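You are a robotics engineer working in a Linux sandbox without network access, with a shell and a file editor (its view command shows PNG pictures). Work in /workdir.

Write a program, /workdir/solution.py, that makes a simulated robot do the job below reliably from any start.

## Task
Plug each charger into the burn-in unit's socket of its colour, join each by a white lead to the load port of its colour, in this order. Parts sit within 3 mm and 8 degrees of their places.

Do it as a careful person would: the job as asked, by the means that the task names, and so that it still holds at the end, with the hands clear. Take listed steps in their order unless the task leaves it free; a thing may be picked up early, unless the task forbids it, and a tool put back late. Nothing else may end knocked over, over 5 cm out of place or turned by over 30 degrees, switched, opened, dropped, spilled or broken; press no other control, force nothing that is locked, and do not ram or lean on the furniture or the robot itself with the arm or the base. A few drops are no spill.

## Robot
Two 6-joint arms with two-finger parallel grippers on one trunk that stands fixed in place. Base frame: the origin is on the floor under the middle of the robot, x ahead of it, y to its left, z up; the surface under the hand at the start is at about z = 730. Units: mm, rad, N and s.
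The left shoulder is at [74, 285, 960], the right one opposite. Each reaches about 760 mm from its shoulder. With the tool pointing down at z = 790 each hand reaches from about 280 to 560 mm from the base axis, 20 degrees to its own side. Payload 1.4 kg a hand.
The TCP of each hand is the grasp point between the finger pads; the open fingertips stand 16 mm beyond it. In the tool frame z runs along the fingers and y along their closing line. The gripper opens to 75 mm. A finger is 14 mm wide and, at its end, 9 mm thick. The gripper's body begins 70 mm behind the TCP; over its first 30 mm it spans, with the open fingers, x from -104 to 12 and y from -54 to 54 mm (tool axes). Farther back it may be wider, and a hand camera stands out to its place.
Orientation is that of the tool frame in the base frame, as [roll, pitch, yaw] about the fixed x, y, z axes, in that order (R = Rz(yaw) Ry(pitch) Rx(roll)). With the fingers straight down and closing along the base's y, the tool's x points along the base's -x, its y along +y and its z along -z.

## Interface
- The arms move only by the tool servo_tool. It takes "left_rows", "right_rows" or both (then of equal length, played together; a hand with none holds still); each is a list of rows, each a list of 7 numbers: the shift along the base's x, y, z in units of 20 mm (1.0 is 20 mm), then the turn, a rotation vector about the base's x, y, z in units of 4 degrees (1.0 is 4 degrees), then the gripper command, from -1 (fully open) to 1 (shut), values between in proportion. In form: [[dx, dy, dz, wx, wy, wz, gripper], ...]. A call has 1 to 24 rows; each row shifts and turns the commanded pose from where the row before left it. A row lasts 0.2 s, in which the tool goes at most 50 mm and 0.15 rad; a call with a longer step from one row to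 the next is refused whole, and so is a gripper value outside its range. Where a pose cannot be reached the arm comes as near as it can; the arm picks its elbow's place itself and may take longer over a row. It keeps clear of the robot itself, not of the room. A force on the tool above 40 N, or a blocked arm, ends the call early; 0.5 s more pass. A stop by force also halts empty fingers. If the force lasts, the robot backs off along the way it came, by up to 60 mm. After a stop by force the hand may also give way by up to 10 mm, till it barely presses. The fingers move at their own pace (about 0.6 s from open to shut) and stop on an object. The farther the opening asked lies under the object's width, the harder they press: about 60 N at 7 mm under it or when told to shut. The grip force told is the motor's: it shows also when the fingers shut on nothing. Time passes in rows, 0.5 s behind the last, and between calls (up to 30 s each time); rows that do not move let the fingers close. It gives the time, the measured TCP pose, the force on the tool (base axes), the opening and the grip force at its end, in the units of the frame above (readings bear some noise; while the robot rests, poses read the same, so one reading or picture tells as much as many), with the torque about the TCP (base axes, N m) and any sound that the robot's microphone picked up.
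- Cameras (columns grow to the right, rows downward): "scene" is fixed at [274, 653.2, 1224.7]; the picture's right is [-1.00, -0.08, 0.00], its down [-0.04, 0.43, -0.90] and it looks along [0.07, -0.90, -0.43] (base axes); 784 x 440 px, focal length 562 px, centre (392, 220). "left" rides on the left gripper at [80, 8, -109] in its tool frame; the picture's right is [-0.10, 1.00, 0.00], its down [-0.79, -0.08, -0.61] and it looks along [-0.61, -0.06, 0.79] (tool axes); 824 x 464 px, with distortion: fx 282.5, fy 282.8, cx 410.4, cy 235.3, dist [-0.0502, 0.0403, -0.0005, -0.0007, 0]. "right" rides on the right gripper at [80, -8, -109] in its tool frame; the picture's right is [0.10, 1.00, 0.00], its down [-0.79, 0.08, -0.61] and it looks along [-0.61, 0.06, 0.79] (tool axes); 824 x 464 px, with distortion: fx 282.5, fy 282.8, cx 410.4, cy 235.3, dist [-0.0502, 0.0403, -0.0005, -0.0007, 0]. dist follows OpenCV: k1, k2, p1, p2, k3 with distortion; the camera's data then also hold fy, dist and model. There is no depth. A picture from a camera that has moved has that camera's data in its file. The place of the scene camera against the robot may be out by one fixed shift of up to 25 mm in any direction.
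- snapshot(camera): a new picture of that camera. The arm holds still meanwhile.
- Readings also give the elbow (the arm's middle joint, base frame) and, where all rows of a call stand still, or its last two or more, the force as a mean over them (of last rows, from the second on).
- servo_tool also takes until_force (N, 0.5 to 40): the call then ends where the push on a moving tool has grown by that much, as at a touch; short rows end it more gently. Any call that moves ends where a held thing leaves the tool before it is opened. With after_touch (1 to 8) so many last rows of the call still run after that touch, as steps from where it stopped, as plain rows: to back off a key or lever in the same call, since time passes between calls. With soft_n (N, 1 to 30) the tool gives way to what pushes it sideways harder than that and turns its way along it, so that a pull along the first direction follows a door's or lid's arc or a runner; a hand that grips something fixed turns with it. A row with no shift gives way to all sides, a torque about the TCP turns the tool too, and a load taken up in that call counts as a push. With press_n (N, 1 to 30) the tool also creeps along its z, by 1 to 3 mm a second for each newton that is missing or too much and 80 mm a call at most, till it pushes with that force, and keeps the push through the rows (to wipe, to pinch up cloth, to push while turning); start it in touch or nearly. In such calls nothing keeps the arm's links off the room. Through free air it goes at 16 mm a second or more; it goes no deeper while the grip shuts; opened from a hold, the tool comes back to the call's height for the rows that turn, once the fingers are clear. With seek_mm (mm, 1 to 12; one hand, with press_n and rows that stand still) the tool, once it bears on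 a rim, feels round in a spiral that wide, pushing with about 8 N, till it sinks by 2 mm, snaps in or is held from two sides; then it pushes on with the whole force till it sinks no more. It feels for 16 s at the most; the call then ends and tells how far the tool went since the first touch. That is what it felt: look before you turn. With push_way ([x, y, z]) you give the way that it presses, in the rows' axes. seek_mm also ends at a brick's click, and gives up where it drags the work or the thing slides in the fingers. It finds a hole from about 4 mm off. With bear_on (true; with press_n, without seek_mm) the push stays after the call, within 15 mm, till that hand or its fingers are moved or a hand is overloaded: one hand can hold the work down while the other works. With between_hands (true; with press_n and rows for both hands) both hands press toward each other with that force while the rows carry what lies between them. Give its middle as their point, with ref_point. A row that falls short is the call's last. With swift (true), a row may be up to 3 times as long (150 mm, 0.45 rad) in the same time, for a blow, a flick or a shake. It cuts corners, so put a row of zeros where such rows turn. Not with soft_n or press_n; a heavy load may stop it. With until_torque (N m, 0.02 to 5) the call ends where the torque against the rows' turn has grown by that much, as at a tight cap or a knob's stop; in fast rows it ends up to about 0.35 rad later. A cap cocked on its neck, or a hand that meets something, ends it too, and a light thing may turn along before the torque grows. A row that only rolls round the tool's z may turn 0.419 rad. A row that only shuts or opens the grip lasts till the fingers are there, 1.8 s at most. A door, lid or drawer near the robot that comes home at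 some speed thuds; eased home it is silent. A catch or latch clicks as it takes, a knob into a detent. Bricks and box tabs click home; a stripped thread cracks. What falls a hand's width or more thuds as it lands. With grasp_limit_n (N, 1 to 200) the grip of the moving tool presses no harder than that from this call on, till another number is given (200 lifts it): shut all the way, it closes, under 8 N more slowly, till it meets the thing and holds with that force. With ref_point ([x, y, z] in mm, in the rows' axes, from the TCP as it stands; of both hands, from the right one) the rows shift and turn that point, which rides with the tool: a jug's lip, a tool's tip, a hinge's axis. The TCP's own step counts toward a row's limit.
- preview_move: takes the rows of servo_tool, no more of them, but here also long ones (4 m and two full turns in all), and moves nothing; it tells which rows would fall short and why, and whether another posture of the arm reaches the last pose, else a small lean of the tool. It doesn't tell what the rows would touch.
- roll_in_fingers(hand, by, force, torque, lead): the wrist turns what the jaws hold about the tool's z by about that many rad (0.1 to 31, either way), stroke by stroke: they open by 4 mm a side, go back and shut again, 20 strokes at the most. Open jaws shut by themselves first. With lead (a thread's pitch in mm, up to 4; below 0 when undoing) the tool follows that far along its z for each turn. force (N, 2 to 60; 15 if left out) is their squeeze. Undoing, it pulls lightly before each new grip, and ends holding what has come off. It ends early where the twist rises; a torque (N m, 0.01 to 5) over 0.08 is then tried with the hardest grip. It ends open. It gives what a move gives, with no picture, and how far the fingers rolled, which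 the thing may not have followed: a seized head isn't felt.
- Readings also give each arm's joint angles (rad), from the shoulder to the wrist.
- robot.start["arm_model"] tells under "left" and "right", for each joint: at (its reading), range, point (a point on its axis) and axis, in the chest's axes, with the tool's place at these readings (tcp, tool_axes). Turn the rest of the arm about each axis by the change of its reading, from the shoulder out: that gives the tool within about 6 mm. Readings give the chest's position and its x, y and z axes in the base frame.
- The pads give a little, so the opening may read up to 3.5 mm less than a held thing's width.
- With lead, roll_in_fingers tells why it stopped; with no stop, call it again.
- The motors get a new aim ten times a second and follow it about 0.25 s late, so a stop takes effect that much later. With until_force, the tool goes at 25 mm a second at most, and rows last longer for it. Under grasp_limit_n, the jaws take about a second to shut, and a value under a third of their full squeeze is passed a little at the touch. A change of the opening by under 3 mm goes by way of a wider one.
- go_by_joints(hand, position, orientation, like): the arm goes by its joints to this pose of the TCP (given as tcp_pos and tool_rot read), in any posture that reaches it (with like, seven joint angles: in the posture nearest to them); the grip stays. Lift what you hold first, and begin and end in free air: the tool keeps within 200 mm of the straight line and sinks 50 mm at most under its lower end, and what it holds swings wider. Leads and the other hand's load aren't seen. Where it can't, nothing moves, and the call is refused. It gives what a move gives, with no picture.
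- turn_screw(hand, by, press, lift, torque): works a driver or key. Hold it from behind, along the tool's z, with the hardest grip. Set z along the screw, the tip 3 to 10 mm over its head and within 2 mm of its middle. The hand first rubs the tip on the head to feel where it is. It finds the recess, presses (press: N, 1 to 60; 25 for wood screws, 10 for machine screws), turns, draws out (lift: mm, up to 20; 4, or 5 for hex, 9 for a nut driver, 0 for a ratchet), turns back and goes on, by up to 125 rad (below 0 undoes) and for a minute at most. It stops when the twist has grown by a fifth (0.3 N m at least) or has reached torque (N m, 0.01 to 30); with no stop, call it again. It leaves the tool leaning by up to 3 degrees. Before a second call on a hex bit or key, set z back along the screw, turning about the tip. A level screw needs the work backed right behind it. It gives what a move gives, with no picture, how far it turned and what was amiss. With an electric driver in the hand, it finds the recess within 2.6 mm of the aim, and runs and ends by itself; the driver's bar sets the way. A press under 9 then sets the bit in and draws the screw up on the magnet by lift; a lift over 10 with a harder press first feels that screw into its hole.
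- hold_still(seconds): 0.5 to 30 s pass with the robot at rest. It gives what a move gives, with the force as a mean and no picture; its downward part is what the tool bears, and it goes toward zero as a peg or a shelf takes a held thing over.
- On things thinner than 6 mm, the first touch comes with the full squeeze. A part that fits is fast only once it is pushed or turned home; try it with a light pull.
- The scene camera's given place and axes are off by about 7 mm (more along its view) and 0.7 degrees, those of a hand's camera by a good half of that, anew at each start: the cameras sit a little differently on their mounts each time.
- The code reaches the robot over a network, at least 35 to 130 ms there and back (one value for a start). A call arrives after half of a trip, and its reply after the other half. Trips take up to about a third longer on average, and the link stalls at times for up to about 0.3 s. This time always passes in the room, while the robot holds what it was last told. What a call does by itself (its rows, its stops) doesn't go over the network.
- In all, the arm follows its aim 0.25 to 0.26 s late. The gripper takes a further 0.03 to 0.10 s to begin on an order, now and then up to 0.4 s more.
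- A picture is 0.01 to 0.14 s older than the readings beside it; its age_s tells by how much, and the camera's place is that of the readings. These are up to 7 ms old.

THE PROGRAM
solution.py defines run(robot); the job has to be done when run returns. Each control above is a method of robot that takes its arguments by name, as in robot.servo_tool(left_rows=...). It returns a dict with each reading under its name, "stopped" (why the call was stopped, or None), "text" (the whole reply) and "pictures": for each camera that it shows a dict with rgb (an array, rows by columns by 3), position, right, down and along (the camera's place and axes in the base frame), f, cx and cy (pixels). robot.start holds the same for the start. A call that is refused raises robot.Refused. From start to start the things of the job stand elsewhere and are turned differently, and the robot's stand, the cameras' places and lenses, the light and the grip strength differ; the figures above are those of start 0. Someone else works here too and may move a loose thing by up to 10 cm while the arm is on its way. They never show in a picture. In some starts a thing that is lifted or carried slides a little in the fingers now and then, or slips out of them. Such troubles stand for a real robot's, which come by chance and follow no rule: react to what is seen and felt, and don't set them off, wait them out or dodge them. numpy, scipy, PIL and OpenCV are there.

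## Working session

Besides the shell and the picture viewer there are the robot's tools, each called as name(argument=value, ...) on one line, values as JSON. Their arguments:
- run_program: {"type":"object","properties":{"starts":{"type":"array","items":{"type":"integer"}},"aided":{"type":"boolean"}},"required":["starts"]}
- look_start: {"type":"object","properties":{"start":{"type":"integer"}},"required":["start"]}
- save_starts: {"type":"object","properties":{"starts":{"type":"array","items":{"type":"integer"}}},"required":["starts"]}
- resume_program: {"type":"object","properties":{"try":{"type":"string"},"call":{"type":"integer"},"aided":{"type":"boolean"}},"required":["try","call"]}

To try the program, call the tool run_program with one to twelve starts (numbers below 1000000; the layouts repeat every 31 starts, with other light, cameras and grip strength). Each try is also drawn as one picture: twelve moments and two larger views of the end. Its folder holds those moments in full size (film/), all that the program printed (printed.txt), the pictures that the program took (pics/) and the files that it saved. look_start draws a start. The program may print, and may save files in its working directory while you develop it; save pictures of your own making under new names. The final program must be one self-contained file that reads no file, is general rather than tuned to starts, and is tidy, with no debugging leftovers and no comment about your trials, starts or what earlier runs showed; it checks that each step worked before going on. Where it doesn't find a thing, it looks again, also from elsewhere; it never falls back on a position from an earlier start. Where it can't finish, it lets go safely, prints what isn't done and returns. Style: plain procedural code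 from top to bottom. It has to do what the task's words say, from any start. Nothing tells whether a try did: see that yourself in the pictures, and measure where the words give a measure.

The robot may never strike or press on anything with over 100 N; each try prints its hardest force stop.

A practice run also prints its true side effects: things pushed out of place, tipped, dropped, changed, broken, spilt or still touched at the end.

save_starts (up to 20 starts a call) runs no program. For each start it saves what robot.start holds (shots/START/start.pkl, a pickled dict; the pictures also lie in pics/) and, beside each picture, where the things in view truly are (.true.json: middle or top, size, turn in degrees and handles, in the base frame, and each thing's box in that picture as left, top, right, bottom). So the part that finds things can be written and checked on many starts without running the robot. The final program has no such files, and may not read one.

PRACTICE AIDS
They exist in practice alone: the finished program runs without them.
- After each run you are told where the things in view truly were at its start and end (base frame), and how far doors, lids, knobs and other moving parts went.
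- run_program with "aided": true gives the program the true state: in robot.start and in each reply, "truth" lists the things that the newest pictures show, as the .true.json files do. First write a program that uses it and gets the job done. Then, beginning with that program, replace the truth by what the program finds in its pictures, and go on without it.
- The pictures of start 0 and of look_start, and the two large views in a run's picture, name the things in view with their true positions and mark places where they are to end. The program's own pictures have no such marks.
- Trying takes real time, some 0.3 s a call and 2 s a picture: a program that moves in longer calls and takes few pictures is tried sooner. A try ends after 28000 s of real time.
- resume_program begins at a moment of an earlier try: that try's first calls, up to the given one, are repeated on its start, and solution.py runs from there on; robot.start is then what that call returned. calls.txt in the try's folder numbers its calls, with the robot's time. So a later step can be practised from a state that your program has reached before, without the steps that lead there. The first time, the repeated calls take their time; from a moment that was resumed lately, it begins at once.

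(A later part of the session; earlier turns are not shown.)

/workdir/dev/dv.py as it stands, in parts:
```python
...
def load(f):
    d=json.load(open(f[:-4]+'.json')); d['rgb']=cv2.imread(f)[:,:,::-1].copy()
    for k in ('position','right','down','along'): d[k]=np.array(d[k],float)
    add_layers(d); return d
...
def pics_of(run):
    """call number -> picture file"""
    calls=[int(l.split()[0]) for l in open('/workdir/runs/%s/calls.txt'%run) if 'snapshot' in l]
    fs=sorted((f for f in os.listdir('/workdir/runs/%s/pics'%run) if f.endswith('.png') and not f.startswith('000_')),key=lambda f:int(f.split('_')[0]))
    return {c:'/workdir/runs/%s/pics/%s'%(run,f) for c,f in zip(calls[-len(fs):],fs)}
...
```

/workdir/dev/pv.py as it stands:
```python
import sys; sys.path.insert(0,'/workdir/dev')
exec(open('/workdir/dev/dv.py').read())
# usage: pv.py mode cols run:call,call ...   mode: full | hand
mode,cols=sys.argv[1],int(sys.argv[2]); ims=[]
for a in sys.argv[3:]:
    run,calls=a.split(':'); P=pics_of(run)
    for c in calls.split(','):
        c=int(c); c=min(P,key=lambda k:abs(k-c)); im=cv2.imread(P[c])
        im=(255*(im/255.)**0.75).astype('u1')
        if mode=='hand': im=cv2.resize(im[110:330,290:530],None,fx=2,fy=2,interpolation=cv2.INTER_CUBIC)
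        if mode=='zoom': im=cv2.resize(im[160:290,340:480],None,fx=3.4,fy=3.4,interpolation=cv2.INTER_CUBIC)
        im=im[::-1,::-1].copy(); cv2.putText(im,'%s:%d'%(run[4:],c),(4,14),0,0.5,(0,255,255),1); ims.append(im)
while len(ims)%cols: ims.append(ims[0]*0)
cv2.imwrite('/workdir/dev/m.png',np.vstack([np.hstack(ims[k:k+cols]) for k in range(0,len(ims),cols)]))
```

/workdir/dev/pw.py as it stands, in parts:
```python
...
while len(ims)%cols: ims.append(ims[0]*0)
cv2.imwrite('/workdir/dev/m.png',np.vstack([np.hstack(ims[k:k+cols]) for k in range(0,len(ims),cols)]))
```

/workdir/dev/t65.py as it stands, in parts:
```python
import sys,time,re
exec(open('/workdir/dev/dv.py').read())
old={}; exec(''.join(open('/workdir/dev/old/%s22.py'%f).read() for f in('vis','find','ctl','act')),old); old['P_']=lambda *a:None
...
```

run_program(starts=[51,52,53,54,55,56,57,58,59,60,61,62])

```text
start 51: the program ran to its end; ended at 1312 s after 603 calls; force stops 0; side effects: none; picture: runs/026_start51/film.png
truly, at the start (base frame, mm): yellow charger middle [503.0, -93.0, 740.0], turned -81.0 degrees; blue charger middle [487.0, -297.0, 740.0], turned -101.0 degrees; orange charger middle [518.0, 79.0, 740.0], turned -106.0 degrees; purple charger middle [497.0, -21.0, 740.0], turned -94.0 degrees; pink charger middle [509.0, -232.0, 740.0], turned -97.0 degrees; white lead middle [329.0, 64.0, 733.0]; wide usb plug middle [401.0, 104.0, 735.0], turned -76.0 degrees; narrow usb plug middle [410.0, 63.0, 735.0], turned -76.0 degrees; white lead middle [331.0, -65.0, 734.0]; wide usb plug middle [397.0, -15.0, 735.0], turned -68.0 degrees; narrow usb plug middle [410.0, -55.0, 735.0], turned -69.0 degrees; white lead middle [292.0, -116.0, 733.0];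 wide usb plug middle [371.0, -108.0, 736.0], turned -101.0 degrees; narrow usb plug middle [368.0, -146.0, 735.0], turned -98.0 degrees; white lead middle [291.0, -226.0, 733.0]; wide usb plug middle [373.0, -221.0, 735.0], turned -102.0 degrees
truly, at the end (base frame, mm): yellow charger middle [556.0, 96.0, 757.0], turned -90.0 degrees; blue charger middle [556.0, -8.0, 757.0], turned -90.0 degrees; orange charger middle [556.0, -112.0, 757.0], turned -90.0 degrees; purple charger middle [556.0, -216.0, 757.0], turned -90.0 degrees; pink charger middle [555.0, -320.0, 757.0], turned -91.0 degrees; white lead middle [459.0, 60.0, 745.0]; wide usb plug middle [512.0, 96.0, 757.0], turned -90.0 degrees; narrow usb plug middle [554.0, 48.0, 757.0], turned -89.0 degrees; white lead middle [460.0, -45.0, 745.0]; wide usb plug middle [512.0, -7.0, 756.0], turned -91.0 degrees; narrow usb plug middle [555.0, -56.0, 757.0], turned -90.0 degrees; white lead middle [458.0, -133.0, 745.0]; wide usb plug middle [512.0, -112.0, 757.0], turned -90.0 degrees; narrow usb plug middle [555.0, -159.0, 758.0], turned -94.0 degrees; white lead middle [460.0, -254.0, 745.0]; wide usb plug middle [512.0, -216.0, 757.0], turned -90.0 degrees
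All five chargers are plugged in and joined to their load ports.

start 52: the program ran to its end; ended at 1204 s after 580 calls; force stops 0; side effects: none; picture: runs/026_start52/film.png
truly, at the start (base frame, mm): yellow charger middle [515.0, -119.0, 740.0], turned -75.0 degrees; blue charger middle [512.0, -341.0, 740.0], turned -83.0 degrees; orange charger middle [510.0, 74.0, 740.0], turned -93.0 degrees; purple charger middle [496.0, -29.0, 740.0], turned -108.0 degrees; pink charger middle [507.0, -259.0, 740.0], turned -98.0 degrees; white lead middle [436.0, 174.0, 733.0]; wide usb plug middle [517.0, 198.0, 735.0], turned -109.0 degrees; narrow usb plug middle [502.0, 158.0, 735.0], turned -109.0 degrees; white lead middle [334.0, 8.0, 733.0]; wide usb plug middle [413.0, -13.0, 735.0], turned -120.0 degrees; narrow usb plug middle [391.0, -49.0, 735.0], turned -120.0 degrees; white lead middle [316.0, -159.0, 733.0]; wide usb plug middle [377.0, -104.0, 735.0], turned -63.0 degrees; narrow usb plug middle [395.0, -142.0, 735.0], turned -63.0 degrees; white lead middle [313.0, -280.0, 733.0]; wide usb plug middle [381.0, -233.0, 735.0], turned -70.0 degrees
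truly, at the end (base frame, mm): yellow charger middle [556.0, 96.0, 758.0], turned -90.0 degrees; blue charger middle [556.0, -8.0, 757.0], turned -90.0 degrees; orange charger middle [555.0, -112.0, 757.0], turned -90.0 degrees; purple charger middle [555.0, -216.0, 757.0], turned -90.0 degrees; pink charger middle [556.0, -320.0, 757.0], turned -90.0 degrees; white lead middle [475.0, 37.0, 746.0]; wide usb plug middle [512.0, 96.0, 759.0], turned -90.0 degrees; narrow usb plug middle [555.0, 48.0, 757.0], turned -89.0 degrees; white lead middle [460.0, -47.0, 745.0]; wide usb plug middle [512.0, -8.0, 758.0], turned -90.0 degrees; narrow usb plug middle [555.0, -56.0, 757.0], turned -90.0 degrees; white lead middle [460.0, -152.0, 748.0]; wide usb plug middle [512.0, -112.0, 758.0], turned -90.0 degrees; narrow usb plug middle [555.0, -160.0, 758.0], turned -90.0 degrees; white lead middle [459.0, -255.0, 747.0]; wide usb plug middle [512.0, -215.0, 758.0], turned -90.0 degrees
All five chargers are plugged in and joined to their load ports.

start 53: the program ran to its end; ended at 1242 s after 609 calls; force stops 0; side effects: none; picture: runs/026_start53/film.png
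truly, at the start (base frame, mm): yellow charger middle [513.0, -134.0, 740.0], turned -78.0 degrees; blue charger middle [512.0, -333.0, 740.0], turned -98.0 degrees; orange charger middle [481.0, 51.0, 740.0], turned -85.0 degrees; purple charger middle [487.0, -52.0, 740.0], turned -110.0 degrees; pink charger middle [500.0, -257.0, 740.0], turned -111.0 degrees; white lead middle [332.0, 62.0, 733.0]; wide usb plug middle [410.0, 87.0, 735.0], turned -88.0 degrees; narrow usb plug middle [411.0, 45.0, 735.0], turned -88.0 degrees; white lead middle [290.0, -54.0, 733.0]; wide usb plug middle [364.0, -17.0, 735.0], turned -78.0 degrees; narrow usb plug middle [371.0, -58.0, 735.0], turned -78.0 degrees; white lead middle [322.0, -140.0, 733.0]; wide usb plug middle [399.0, -111.0, 735.0], turned -85.0 degrees; narrow usb plug middle [401.0, -153.0, 735.0], turned -85.0 degrees; white lead middle [335.0, -287.0, 733.0]; wide usb plug middle [391.0, -226.0, 735.0], turned -58.0 degrees
truly, at the end (base frame, mm): yellow charger middle [555.0, 96.0, 757.0], turned -90.0 degrees; blue charger middle [556.0, -8.0, 757.0], turned -90.0 degrees; orange charger middle [556.0, -112.0, 757.0], turned -90.0 degrees; purple charger middle [555.0, -216.0, 757.0], turned -91.0 degrees; pink charger middle [555.0, -320.0, 757.0], turned -89.0 degrees; white lead middle [458.0, 61.0, 745.0]; wide usb plug middle [511.0, 96.0, 758.0], turned -91.0 degrees; narrow usb plug middle [554.0, 48.0, 757.0], turned -89.0 degrees; white lead middle [460.0, -46.0, 745.0]; wide usb plug middle [512.0, -8.0, 757.0], turned -90.0 degrees; narrow usb plug middle [555.0, -56.0, 757.0], turned -90.0 degrees; white lead middle [460.0, -152.0, 747.0]; wide usb plug middle [512.0, -112.0, 758.0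], turned -90.0 degrees; narrow usb plug middle [555.0, -160.0, 757.0], turned -90.0 degrees; white lead middle [460.0, -255.0, 745.0]; wide usb plug middle [510.0, -215.0, 758.0], turned -91.0 degrees
All five chargers are plugged in and joined to their load ports.

start 54: the program ran to its end; ended at 1112 s after 539 calls; force stops 0; side effects: none; picture: runs/026_start54/film.png
truly, at the start (base frame, mm): yellow charger middle [482.0, -116.0, 740.0], turned -87.0 degrees; blue charger middle [485.0, -311.0, 740.0], turned -108.0 degrees; orange charger middle [513.0, 75.0, 740.0], turned -86.0 degrees; purple charger middle [516.0, -23.0, 740.0], turned -81.0 degrees; pink charger middle [504.0, -237.0, 740.0], turned -106.0 degrees; white lead middle [317.0, 80.0, 733.0]; wide usb plug middle [398.0, 95.0, 735.0], turned -95.0 degrees; narrow usb plug middle [393.0, 53.0, 735.0], turned -95.0 degrees; white lead middle [304.0, -49.0, 733.0]; wide usb plug middle [380.0, -17.0, 735.0], turned -82.0 degrees; narrow usb plug middle [385.0, -58.0, 735.0], turned -82.0 degrees; white lead middle [298.0, -176.0, 733.0]; wide usb plug middle [362.0, -124.0, 735.0], turned -66.0 degrees; narrow usb plug middle [378.0, -163.0, 735.0], turned -66.0 degrees; white lead middle [311.0, -268.0, 733.0]; wide usb plug middle [387.0, -236.0, 735.0], turned -82.0 degrees
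truly, at the end (base frame, mm): yellow charger middle [556.0, 96.0, 757.0], turned -90.0 degrees; blue charger middle [556.0, -8.0, 757.0], turned -90.0 degrees; orange charger middle [556.0, -112.0, 757.0], turned -91.0 degrees; purple charger middle [556.0, -216.0, 757.0], turned -90.0 degrees; pink charger middle [556.0, -320.0, 757.0], turned -90.0 degrees; white lead middle [460.0, 56.0, 745.0]; wide usb plug middle [512.0, 96.0, 757.0], turned -90.0 degrees; narrow usb plug middle [555.0, 48.0, 757.0], turned -89.0 degrees; white lead middle [461.0, -47.0, 745.0]; wide usb plug middle [512.0, -7.0, 758.0], turned -90.0 degrees; narrow usb plug middle [555.0, -56.0, 757.0], turned -90.0 degrees; white lead middle [460.0, -151.0, 745.0]; wide usb plug middle [512.0, -111.0, 758.0], turned -91.0 degrees; narrow usb plug middle [555.0, -160.0, 757.0], turned -90.0 degrees; white lead middle [460.0, -255.0, 746.0]; wide usb plug middle [512.0, -215.0, 757.0], turned -90.0 degrees
All five chargers are plugged in and joined to their load ports.

start 55: the program ran to its end; ended at 1298 s after 634 calls; force stops 0; side effects: none; picture: runs/026_start55/film.png
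truly, at the start (base frame, mm): yellow charger middle [488.0, -99.0, 740.0], turned -76.0 degrees; blue charger middle [520.0, -328.0, 740.0], turned -83.0 degrees; orange charger middle [510.0, 60.0, 740.0], turned -81.0 degrees; purple charger middle [520.0, -14.0, 740.0], turned -93.0 degrees; pink charger middle [490.0, -225.0, 740.0], turned -61.0 degrees; white lead middle [308.0, 61.0, 733.0]; wide usb plug middle [384.0, 92.0, 735.0], turned -83.0 degrees; narrow usb plug middle [388.0, 50.0, 735.0], turned -83.0 degrees; white lead middle [287.0, -24.0, 733.0]; wide usb plug middle [369.0, -22.0, 735.0], turned -104.0 degrees; narrow usb plug middle [358.0, -63.0, 735.0], turned -104.0 degrees; white lead middle [312.0, -118.0, 733.0]; wide usb plug middle [393.0, -104.0, 735.0], turned -96.0 degrees; narrow usb plug middle [388.0, -146.0, 735.0], turned -96.0 degrees; white lead middle [304.0, -200.0, 733.0]; wide usb plug middle [386.0, -209.0, 735.0], turned -112.0 degrees
truly, at the end (base frame, mm): yellow charger middle [556.0, 96.0, 757.0], turned -90.0 degrees; blue charger middle [556.0, -8.0, 757.0], turned -90.0 degrees; orange charger middle [556.0, -112.0, 757.0], turned -90.0 degrees; purple charger middle [556.0, -216.0, 757.0], turned -90.0 degrees; pink charger middle [556.0, -320.0, 758.0], turned -90.0 degrees; white lead middle [460.0, 57.0, 745.0]; wide usb plug middle [511.0, 97.0, 758.0], turned -91.0 degrees; narrow usb plug middle [555.0, 48.0, 757.0], turned -89.0 degrees; white lead middle [459.0, -44.0, 745.0]; wide usb plug middle [512.0, -7.0, 757.0], turned -90.0 degrees; narrow usb plug middle [554.0, -56.0, 758.0], turned -90.0 degrees; white lead middle [460.0, -151.0, 745.0]; wide usb plug middle [512.0, -113.0, 758.0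], turned -90.0 degrees; narrow usb plug middle [555.0, -160.0, 757.0], turned -90.0 degrees; white lead middle [460.0, -253.0, 745.0]; wide usb plug middle [512.0, -217.0, 758.0], turned -90.0 degrees
All five chargers are plugged in and joined to their load ports.

start 56: the program ran to its end; ended at 1238 s after 600 calls; force stops 0; side effects: none; picture: runs/026_start56/film.png
truly, at the start (base frame, mm): yellow charger middle [515.0, -135.0, 740.0], turned -88.0 degrees; blue charger middle [509.0, -309.0, 740.0], turned -89.0 degrees; orange charger middle [482.0, 53.0, 740.0], turned -88.0 degrees; purple charger middle [509.0, -56.0, 740.0], turned -96.0 degrees; pink charger middle [505.0, -243.0, 740.0], turned -81.0 degrees; white lead middle [302.0, 133.0, 733.0]; wide usb plug middle [384.0, 136.0, 735.0], turned -103.0 degrees; narrow usb plug middle [374.0, 96.0, 735.0], turned -103.0 degrees; white lead middle [318.0, 39.0, 733.0]; wide usb plug middle [398.0, 23.0, 735.0], turned -117.0 degrees; narrow usb plug middle [379.0, -14.0, 735.0], turned -117.0 degrees; white lead middle [335.0, -148.0, 733.0]; wide usb plug middle [394.0, -91.0, 735.0], turned -61.0 degrees; narrow usb plug middle [413.0, -128.0, 735.0], turned -61.0 degrees; white lead middle [312.0, -259.0, 733.0]; wide usb plug middle [391.0, -235.0, 735.0], turned -88.0 degrees
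truly, at the end (base frame, mm): yellow charger middle [555.0, 96.0, 758.0], turned -91.0 degrees; blue charger middle [556.0, -8.0, 757.0], turned -90.0 degrees; orange charger middle [556.0, -112.0, 757.0], turned -90.0 degrees; purple charger middle [556.0, -216.0, 757.0], turned -90.0 degrees; pink charger middle [556.0, -320.0, 757.0], turned -90.0 degrees; white lead middle [463.0, 52.0, 746.0]; wide usb plug middle [512.0, 97.0, 759.0], turned -92.0 degrees; narrow usb plug middle [554.0, 48.0, 757.0], turned -89.0 degrees; white lead middle [460.0, -46.0, 745.0]; wide usb plug middle [512.0, -7.0, 758.0], turned -90.0 degrees; narrow usb plug middle [555.0, -56.0, 757.0], turned -90.0 degrees; white lead middle [461.0, -151.0, 744.0]; wide usb plug middle [512.0, -111.0, 756.0], turned -91.0 degrees; narrow usb plug middle [555.0, -160.0, 757.0], turned -90.0 degrees; white lead middle [460.0, -255.0, 746.0]; wide usb plug middle [512.0, -215.0, 758.0], turned -90.0 degrees
All five chargers are plugged in and joined to their load ports.

start 57: the program ran to its end; ended at 1361 s after 690 calls; force stops 0; side effects: none; picture: runs/026_start57/film.png
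truly, at the start (base frame, mm): yellow charger middle [397.0, -144.0, 740.0], turned -110.0 degrees; blue charger middle [421.0, -297.0, 740.0], turned -92.0 degrees; orange charger middle [418.0, 88.0, 740.0], turned -101.0 degrees; purple charger middle [395.0, -67.0, 740.0], turned -94.0 degrees; pink charger middle [417.0, -211.0, 740.0], turned -81.0 degrees; white lead middle [211.0, 62.0, 733.0]; wide usb plug middle [289.0, 87.0, 735.0], turned -87.0 degrees; narrow usb plug middle [290.0, 45.0, 735.0], turned -87.0 degrees; white lead middle [241.0, -71.0, 733.0]; wide usb plug middle [298.0, -11.0, 735.0], turned -58.0 degrees; narrow usb plug middle [319.0, -47.0, 735.0], turned -58.0 degrees; white lead middle [195.0, -135.0, 733.0]; wide usb plug middle [277.0, -130.0, 735.0], turned -102.0 degrees; narrow usb plug middle [267.0, -171.0, 735.0], turned -102.0 degrees; white lead middle [226.0, -256.0, 733.0]; wide usb plug middle [303.0, -227.0, 735.0], turned -85.0 degrees
truly, at the end (base frame, mm): yellow charger middle [455.0, 96.0, 757.0], turned -90.0 degrees; blue charger middle [456.0, -8.0, 757.0], turned -90.0 degrees; orange charger middle [456.0, -112.0, 757.0], turned -90.0 degrees; purple charger middle [456.0, -216.0, 757.0], turned -90.0 degrees; pink charger middle [455.0, -320.0, 757.0], turned -89.0 degrees; white lead middle [360.0, 57.0, 745.0]; wide usb plug middle [411.0, 97.0, 757.0], turned -91.0 degrees; narrow usb plug middle [455.0, 48.0, 757.0], turned -90.0 degrees; white lead middle [360.0, -48.0, 746.0]; wide usb plug middle [412.0, -8.0, 758.0], turned -90.0 degrees; narrow usb plug middle [455.0, -56.0, 757.0], turned -90.0 degrees; white lead middle [362.0, -154.0, 745.0]; wide usb plug middle [412.0, -112.0,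 756.0], turned -90.0 degrees; narrow usb plug middle [455.0, -160.0, 757.0], turned -90.0 degrees; white lead middle [360.0, -256.0, 747.0]; wide usb plug middle [411.0, -216.0, 758.0], turned -90.0 degrees
All five chargers are plugged in and joined to their load ports.

start 58: the program ran to its end; ended at 1132 s after 534 calls; force stops 0; side effects: none; picture: runs/026_start58/film.png
truly, at the start (base frame, mm): yellow charger middle [467.0, -182.0, 740.0], turned -117.0 degrees; blue charger middle [450.0, -387.0, 740.0], turned -86.0 degrees; orange charger middle [440.0, -6.0, 740.0], turned -62.0 degrees; purple charger middle [461.0, -87.0, 740.0], turned -75.0 degrees; pink charger middle [464.0, -305.0, 740.0], turned -93.0 degrees; white lead middle [370.0, 109.0, 733.0]; wide usb plug middle [450.0, 125.0, 735.0], turned -94.0 degrees; narrow usb plug middle [446.0, 83.0, 735.0], turned -94.0 degrees; white lead middle [252.0, -52.0, 733.0]; wide usb plug middle [326.0, -16.0, 735.0], turned -80.0 degrees; narrow usb plug middle [333.0, -58.0, 735.0], turned -80.0 degrees; white lead middle [266.0, -186.0, 733.0]; wide usb plug middle [333.0, -138.0, 735.0], turned -69.0 degrees; narrow usb plug middle [347.0, -177.0, 735.0], turned -69.0 degrees; white lead middle [310.0, -297.0, 733.0]; wide usb plug middle [382.0, -257.0, 735.0], turned -76.0 degrees
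truly, at the end (base frame, mm): yellow charger middle [506.0, 46.0, 757.0], turned -90.0 degrees; blue charger middle [506.0, -58.0, 757.0], turned -91.0 degrees; orange charger middle [505.0, -162.0, 757.0], turned -91.0 degrees; purple charger middle [505.0, -266.0, 757.0], turned -91.0 degrees; pink charger middle [505.0, -370.0, 757.0], turned -89.0 degrees; white lead middle [412.0, 4.0, 744.0]; wide usb plug middle [462.0, 47.0, 757.0], turned -91.0 degrees; narrow usb plug middle [505.0, -2.0, 757.0], turned -90.0 degrees; white lead middle [412.0, -100.0, 745.0]; wide usb plug middle [462.0, -57.0, 758.0], turned -92.0 degrees; narrow usb plug middle [505.0, -106.0, 757.0], turned -90.0 degrees; white lead middle [409.0, -202.0, 747.0]; wide usb plug middle [461.0, -161.0, 758.0], turned -90.0 degrees; narrow usb plug middle [504.0, -210.0, 758.0], turned -90.0 degrees; white lead middle [410.0, -305.0, 746.0]; wide usb plug middle [462.0, -265.0, 758.0], turned -91.0 degrees
All five chargers are plugged in and joined to their load ports.

start 59: the program ran to its end; ended at 1020 s after 507 calls; force stops 0; side effects: none; picture: runs/026_start59/film.png
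truly, at the start (base frame, mm): yellow charger middle [493.0, -156.0, 740.0], turned -105.0 degrees; blue charger middle [513.0, -375.0, 740.0], turned -109.0 degrees; orange charger middle [503.0, 7.0, 740.0], turned -60.0 degrees; purple charger middle [519.0, -77.0, 740.0], turned -84.0 degrees; pink charger middle [498.0, -292.0, 740.0], turned -82.0 degrees; white lead middle [318.0, 91.0, 732.0]; wide usb plug middle [402.0, 91.0, 735.0], turned -112.0 degrees; narrow usb plug middle [385.0, 52.0, 735.0], turned -112.0 degrees; white lead middle [343.0, -90.0, 733.0]; wide usb plug middle [395.0, -26.0, 735.0], turned -54.0 degrees; narrow usb plug middle [418.0, -60.0, 735.0], turned -54.0 degrees; white lead middle [322.0, -165.0, 733.0]; wide usb plug middle [393.0, -124.0, 735.0], turned -75.0 degrees; narrow usb plug middle [403.0, -165.0, 735.0], turned -75.0 degrees; white lead middle [316.0, -329.0, 733.0]; wide usb plug middle [365.0, -263.0, 735.0], turned -52.0 degrees
truly, at the end (base frame, mm): yellow charger middle [556.0, 46.0, 757.0], turned -91.0 degrees; blue charger middle [556.0, -58.0, 758.0], turned -90.0 degrees; orange charger middle [555.0, -162.0, 757.0], turned -90.0 degrees; purple charger middle [555.0, -266.0, 757.0], turned -90.0 degrees; pink charger middle [556.0, -370.0, 758.0], turned -90.0 degrees; white lead middle [466.0, -3.0, 745.0]; wide usb plug middle [512.0, 47.0, 757.0], turned -90.0 degrees; narrow usb plug middle [555.0, -2.0, 757.0], turned -90.0 degrees; white lead middle [462.0, -101.0, 745.0]; wide usb plug middle [512.0, -57.0, 759.0], turned -91.0 degrees; narrow usb plug middle [555.0, -106.0, 757.0], turned -90.0 degrees; white lead middle [462.0, -206.0, 745.0]; wide usb plug middle [511.0, -162.0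, 758.0], turned -90.0 degrees; narrow usb plug middle [554.0, -210.0, 757.0], turned -90.0 degrees; white lead middle [460.0, -306.0, 746.0]; wide usb plug middle [512.0, -266.0, 757.0], turned -90.0 degrees
All five chargers are plugged in and joined to their load ports.

start 60: the program ran to its end; ended at 1107 s after 566 calls; force stops 0; side effects: none; picture: runs/026_start60/film.png
truly, at the start (base frame, mm): yellow charger middle [505.0, -127.0, 740.0], turned -107.0 degrees; blue charger middle [518.0, -339.0, 740.0], turned -77.0 degrees; orange charger middle [502.0, 74.0, 740.0], turned -65.0 degrees; purple charger middle [514.0, -20.0, 740.0], turned -99.0 degrees; pink charger middle [513.0, -251.0, 740.0], turned -90.0 degrees; white lead middle [428.0, 165.0, 733.0]; wide usb plug middle [512.0, 175.0, 735.0], turned -106.0 degrees; narrow usb plug middle [499.0, 135.0, 735.0], turned -106.0 degrees; white lead middle [337.0, 18.0, 733.0]; wide usb plug middle [417.0, 40.0, 735.0], turned -90.0 degrees; narrow usb plug middle [416.0, -2.0, 735.0], turned -90.0 degrees; white lead middle [303.0, -157.0, 733.0]; wide usb plug middle [364.0, -101.0, 735.0], turned -62.0 degrees; narrow usb plug middle [382.0, -139.0, 735.0], turned -62.0 degrees; white lead middle [307.0, -238.0, 733.0]; wide usb plug middle [389.0, -234.0, 735.0], turned -102.0 degrees
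truly, at the end (base frame, mm): yellow charger middle [556.0, 96.0, 757.0], turned -90.0 degrees; blue charger middle [556.0, -8.0, 758.0], turned -91.0 degrees; orange charger middle [556.0, -112.0, 757.0], turned -90.0 degrees; purple charger middle [556.0, -216.0, 757.0], turned -90.0 degrees; pink charger middle [556.0, -320.0, 757.0], turned -90.0 degrees; white lead middle [464.0, 47.0, 745.0]; wide usb plug middle [512.0, 96.0, 758.0], turned -91.0 degrees; narrow usb plug middle [554.0, 47.0, 757.0], turned -89.0 degrees; white lead middle [461.0, -51.0, 745.0]; wide usb plug middle [512.0, -7.0, 758.0], turned -91.0 degrees; narrow usb plug middle [554.0, -57.0, 757.0], turned -88.0 degrees; white lead middle [461.0, -151.0, 745.0]; wide usb plug middle [512.0, -112.0, 758.0], turned -90.0 degrees; narrow usb plug middle [555.0, -160.0, 757.0], turned -90.0 degrees; white lead middle [461.0, -256.0, 745.0]; wide usb plug middle [512.0, -216.0, 758.0], turned -90.0 degrees
All five chargers are plugged in and joined to their load ports.

start 61: the program ran to its end; ended at 3007 s after 1255 calls; force stops 0; side effects: none; picture: runs/026_start61/film.png
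truly, at the start (base frame, mm): yellow charger middle [450.0, -226.0, 740.0], turned -71.0 degrees; blue charger middle [457.0, -422.0, 740.0], turned -109.0 degrees; orange charger middle [444.0, -49.0, 740.0], turned -84.0 degrees; purple charger middle [463.0, -138.0, 740.0], turned -102.0 degrees; pink charger middle [461.0, -324.0, 740.0], turned -87.0 degrees; white lead middle [402.0, 62.0, 732.0]; wide usb plug middle [486.0, 67.0, 735.0], turned -111.0 degrees; narrow usb plug middle [470.0, 29.0, 735.0], turned -111.0 degrees; white lead middle [228.0, -136.0, 733.0]; wide usb plug middle [305.0, -105.0, 735.0], turned -84.0 degrees; narrow usb plug middle [308.0, -147.0, 735.0], turned -84.0 degrees; white lead middle [302.0, -123.0, 739.0]; wide usb plug middle [371.0, -82.0, 735.0], turned -74.0 degrees; narrow usb plug middle [382.0, -123.0, 735.0], turned -74.0 degrees; white lead middle [262.0, -255.0, 733.0]; wide usb plug middle [339.0, -227.0, 735.0], turned -85.0 degrees
truly, at the end (base frame, mm): yellow charger middle [506.0, -4.0, 757.0], turned -90.0 degrees; blue charger middle [505.0, -108.0, 757.0], turned -91.0 degrees; orange charger middle [506.0, -212.0, 758.0], turned -90.0 degrees; purple charger middle [505.0, -316.0, 757.0], turned -90.0 degrees; pink charger middle [505.0, -420.0, 757.0], turned -90.0 degrees; white lead middle [419.0, -91.0, 752.0]; wide usb plug middle [461.0, -104.0, 755.0], turned -98.0 degrees; narrow usb plug middle [504.0, -150.0, 757.0], turned -108.0 degrees; white lead middle [416.0, -259.0, 744.0]; wide usb plug middle [462.0, -212.0, 759.0], turned -90.0 degrees; narrow usb plug middle [505.0, -260.0, 757.0], turned -90.0 degrees; white lead middle [411.0, -47.0, 753.0]; wide usb plug middle [462.0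, -4.0, 758.0], turned -90.0 degrees; narrow usb plug middle [505.0, -52.0, 757.0], turned -90.0 degrees; white lead middle [413.0, -361.0, 745.0]; wide usb plug middle [461.0, -317.0, 758.0], turned -89.0 degrees
The work was broken off: it has taken too long
Not done: the blue charger is not joined to its load port.

start 62: the program ran to its end; ended at 1182 s after 548 calls; force stops 0; side effects: none; picture: runs/026_start62/film.png
truly, at the start (base frame, mm): yellow charger middle [513.0, -128.0, 740.0], turned -67.0 degrees; blue charger middle [503.0, -332.0, 740.0], turned -87.0 degrees; orange charger middle [493.0, 44.0, 740.0], turned -122.0 degrees; purple charger middle [507.0, -26.0, 740.0], turned -87.0 degrees; pink charger middle [516.0, -240.0, 740.0], turned -94.0 degrees; white lead middle [381.0, 133.0, 733.0]; wide usb plug middle [463.0, 146.0, 735.0], turned -96.0 degrees; narrow usb plug middle [457.0, 104.0, 735.0], turned -96.0 degrees; white lead middle [312.0, -32.0, 733.0]; wide usb plug middle [379.0, 16.0, 735.0], turned -69.0 degrees; narrow usb plug middle [393.0, -24.0, 735.0], turned -69.0 degrees; white lead middle [319.0, -143.0, 733.0]; wide usb plug middle [401.0, -134.0, 735.0], turned -99.0 degrees; narrow usb plug middle [393.0, -175.0, 735.0], turned -99.0 degrees; white lead middle [317.0, -255.0, 733.0]; wide usb plug middle [393.0, -220.0, 735.0], turned -81.0 degrees
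truly, at the end (base frame, mm): yellow charger middle [555.0, 96.0, 758.0], turned -90.0 degrees; blue charger middle [556.0, -8.0, 758.0], turned -91.0 degrees; orange charger middle [556.0, -112.0, 757.0], turned -90.0 degrees; purple charger middle [556.0, -216.0, 757.0], turned -90.0 degrees; pink charger middle [556.0, -320.0, 757.0], turned -90.0 degrees; white lead middle [462.0, 53.0, 745.0]; wide usb plug middle [511.0, 97.0, 759.0], turned -91.0 degrees; narrow usb plug middle [555.0, 48.0, 757.0], turned -90.0 degrees; white lead middle [462.0, -51.0, 745.0]; wide usb plug middle [512.0, -7.0, 758.0], turned -92.0 degrees; narrow usb plug middle [555.0, -56.0, 757.0], turned -90.0 degrees; white lead middle [460.0, -151.0, 745.0]; wide usb plug middle [511.0, -112.0, 758.0], turned -91.0 degrees; narrow usb plug middle [555.0, -160.0, 757.0], turned -90.0 degrees; white lead middle [474.0, -263.0, 744.0]; wide usb plug middle [512.0, -216.0, 758.0], turned -90.0 degrees
All five chargers are plugged in and joined to their load ports.
```

```bash
cd /workdir && cmp solution.py dev/old/solution26.py && cmp solution.py runs/026_start62/solution.py && echo same-as-run
cat > dev/fin2.py <<'E'
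import sys
exec(open('/workdir/dev/dv.py').read())
ims=[]
for s in range(51,63):
    run='026_start%d'%s; P=pics_of(run)
    high=[c for c,f in P.items() if 'right' in f and json.load(open(f[:-4]+'.json'))['position'][2]>930]
    c=high[-3]; im=cv2.imread(P[c])[60:290,130:680]
    im=(255*(im/255.)**0.75).astype('u1')[::-1,::-1].copy()
    cv2.putText(im,'%d:%d'%(s,c),(4,222),0,0.6,(0,255,255),2); ims.append(im)
cv2.imwrite('/workdir/dev/m.png',np.vstack([np.hstack(ims[k:k+3]) for k in range(0,12,3)]))
E
python dev/fin2.py
```

```text
same-as-run
```

View /workdir/dev/m.png

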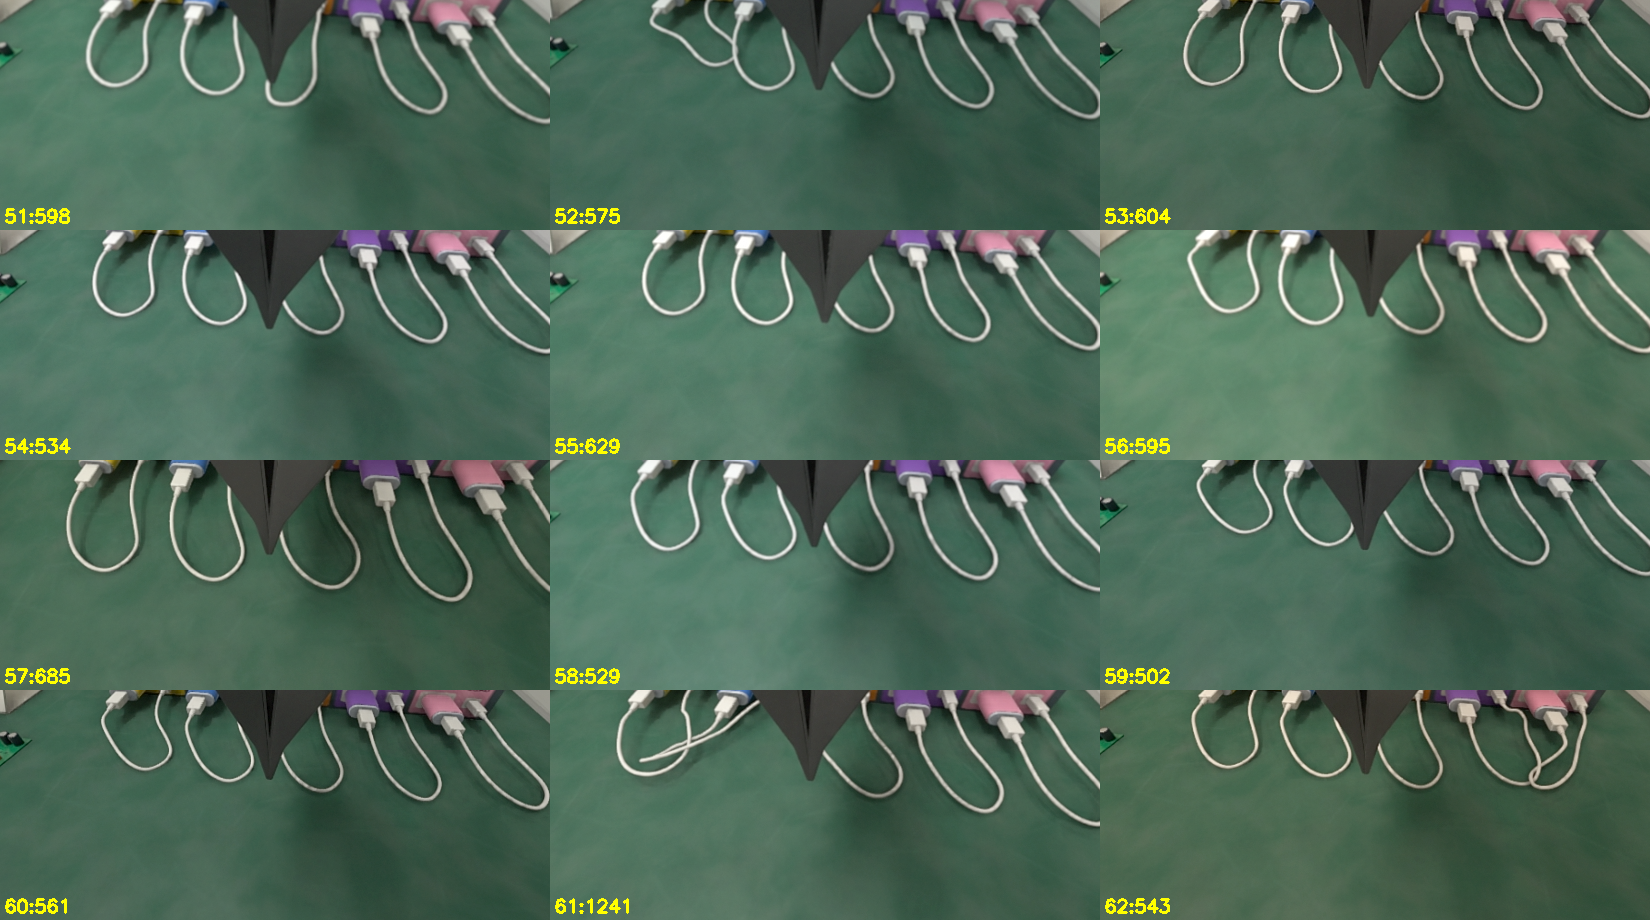

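View /workdir/runs/026_start61/film.png

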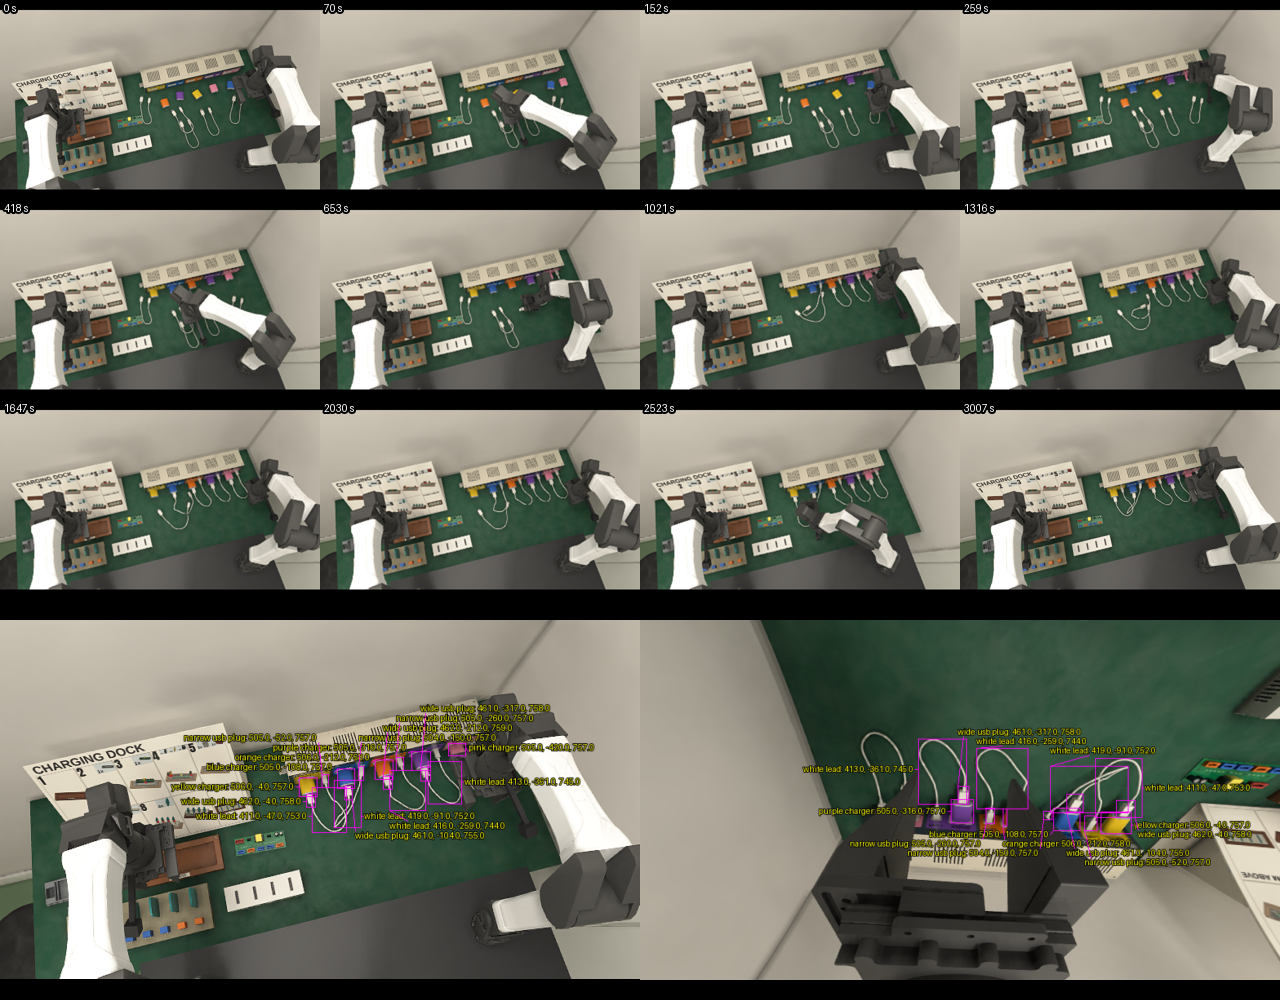

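```bash
cd /workdir && cmp solution.py dev/old/solution26.py && echo same && python -c "import ast;ast.parse(open('solution.py').read());print('parses')" && wc -l solution.py && grep -nE "open\(|truth|imwrite|pickle|np\.save" solution.py; ls -d */ | head -30; python dev/pv.py full 1 026_start62:545; ls -la dev/m.png
```

```text
same
parses
1473 solution.py
dev/
pics/
runs/
shots/
start0/
-rw-r--r-- 1 agent agent 454153 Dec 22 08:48 dev/m.png
```

View /workdir/dev/m.png

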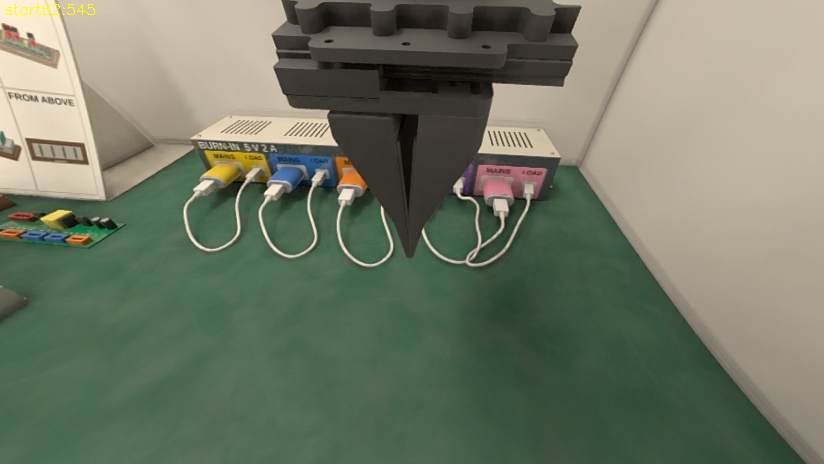

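```bash
cd /workdir && d=$(ls -d runs/*026_start62* ) && echo $d && ls $d $d/film && ls $d/pics | tail -12 && tail -30 $d/printed.txt; for f in $d/*.txt $d/*.json; do echo $f; done; cat dev/pv.py | head -40
```

```text
runs/026_start62
runs/026_start62:
calls.txt
film
film.png
pics
printed.txt
solution.py

runs/026_start62/film:
00_0s.png
01_55s.png
02_95s.png
03_140s.png
04_215s.png
05_277s.png
06_394s.png
07_491s.png
08_679s.png
09_942s.png
10_1049s.png
11_1182s.png
586_left.json
586_left.png
590_right.json
590_right.png
592_right.json
592_right.png
594_right.json
594_right.png
596_right.json
596_right.png
598_right.json
598_right.png
All five chargers are plugged in and joined to their load ports.
runs/026_start62/calls.txt
runs/026_start62/printed.txt
runs/026_start62/*.json
import sys; sys.path.insert(0,'/workdir/dev')
exec(open('/workdir/dev/dv.py').read())
# usage: pv.py mode cols run:call,call ...   mode: full | hand
mode,cols=sys.argv[1],int(sys.argv[2]); ims=[]
for a in sys.argv[3:]:
    run,calls=a.split(':'); P=pics_of(run)
    for c in calls.split(','):
        c=int(c); c=min(P,key=lambda k:abs(k-c)); im=cv2.imread(P[c])
        im=(255*(im/255.)**0.75).astype('u1')
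        if mode=='hand': im=cv2.resize(im[110:330,290:530],None,fx=2,fy=2,interpolation=cv2.INTER_CUBIC)
        if mode=='zoom': im=cv2.resize(im[160:290,340:480],None,fx=3.4,fy=3.4,interpolation=cv2.INTER_CUBIC)
        im=im[::-1,::-1].copy(); cv2.putText(im,'%s:%d'%(run[4:],c),(4,14),0,0.5,(0,255,255),1); ims.append(im)
while len(ims)%cols: ims.append(ims[0]*0)
cv2.imwrite('/workdir/dev/m.png',np.vstack([np.hstack(ims[k:k+cols]) for k in range(0,len(ims),cols)]))
```

```bash
cd /workdir && python - <<'E'
import cv2,glob,numpy as np
d='runs/026_start62/pics/'
fs=sorted(glob.glob(d+'*.png'))
print(fs[-40:])
im=cv2.imread(d+[f.split('/')[-1] for f in fs if f.split('/')[-1].startswith('545')][0]) if any(f.split('/')[-1].startswith('545') for f in fs) else None
if im is None:
    f=min(fs,key=lambda f:abs(int(f.split('/')[-1][:3])-545)); im=cv2.imread(f); print(f)
im=im[::-1,::-1]
cv2.imwrite('dev/z62.png',cv2.resize(im[160:290,400:560],None,fx=7,fy=7,interpolation=cv2.INTER_CUBIC))
ims=[]
for f in fs[-12:]:
    i=cv2.imread(f); i=(255*(i/255.)**0.75).astype('u1')[::-1,::-1].copy(); i=cv2.resize(i,(618,348)); cv2.putText(i,f[-14:],(4,14),0,0.5,(0,255,255),1); ims.append(i)
cv2.imwrite('dev/m.png',np.vstack([np.hstack(ims[k:k+3]) for k in range(0,12,3)]))
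E
```

```text
['runs/026_start62/pics/490_right.png', 'runs/026_start62/pics/492_right.png', 'runs/026_start62/pics/496_right.png', 'runs/026_start62/pics/499_right.png', 'runs/026_start62/pics/501_right.png', 'runs/026_start62/pics/506_right.png', 'runs/026_start62/pics/508_right.png', 'runs/026_start62/pics/510_right.png', 'runs/026_start62/pics/515_right.png', 'runs/026_start62/pics/517_right.png', 'runs/026_start62/pics/519_right.png', 'runs/026_start62/pics/521_right.png', 'runs/026_start62/pics/525_right.png', 'runs/026_start62/pics/528_right.png', 'runs/026_start62/pics/530_right.png', 'runs/026_start62/pics/534_left.png', 'runs/026_start62/pics/536_left.png', 'runs/026_start62/pics/538_left.png', 'runs/026_start62/pics/543_left.png', 'runs/026_start62/pics/545_left.png', 'runs/026_start62/pics/547_left.png', 'runs/026_start62/pics/549_left.png', 'runs/026_start62/pics/551_left.png', 'runs/026_start62/pics/555_left.png', 'runs/026_start62/pics/559_right.png', 'runs/026_start62/pics/561_right.png', 'runs/026_start62/pics/565_left.png', 'runs/026_start62/pics/567_left.png', 'runs/026_start62/pics/570_left.png', 'runs/026_start62/pics/574_left.png', 'runs/026_start62/pics/576_left.png', 'runs/026_start62/pics/578_left.png', 'runs/026_start62/pics/580_left.png', 'runs/026_start62/pics/582_left.png', 'runs/026_start62/pics/586_left.png', 'runs/026_start62/pics/590_right.png', 'runs/026_start62/pics/592_right.png', 'runs/026_start62/pics/594_right.png', 'runs/026_start62/pics/596_right.png', 'runs/026_start62/pics/598_right.png']
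```

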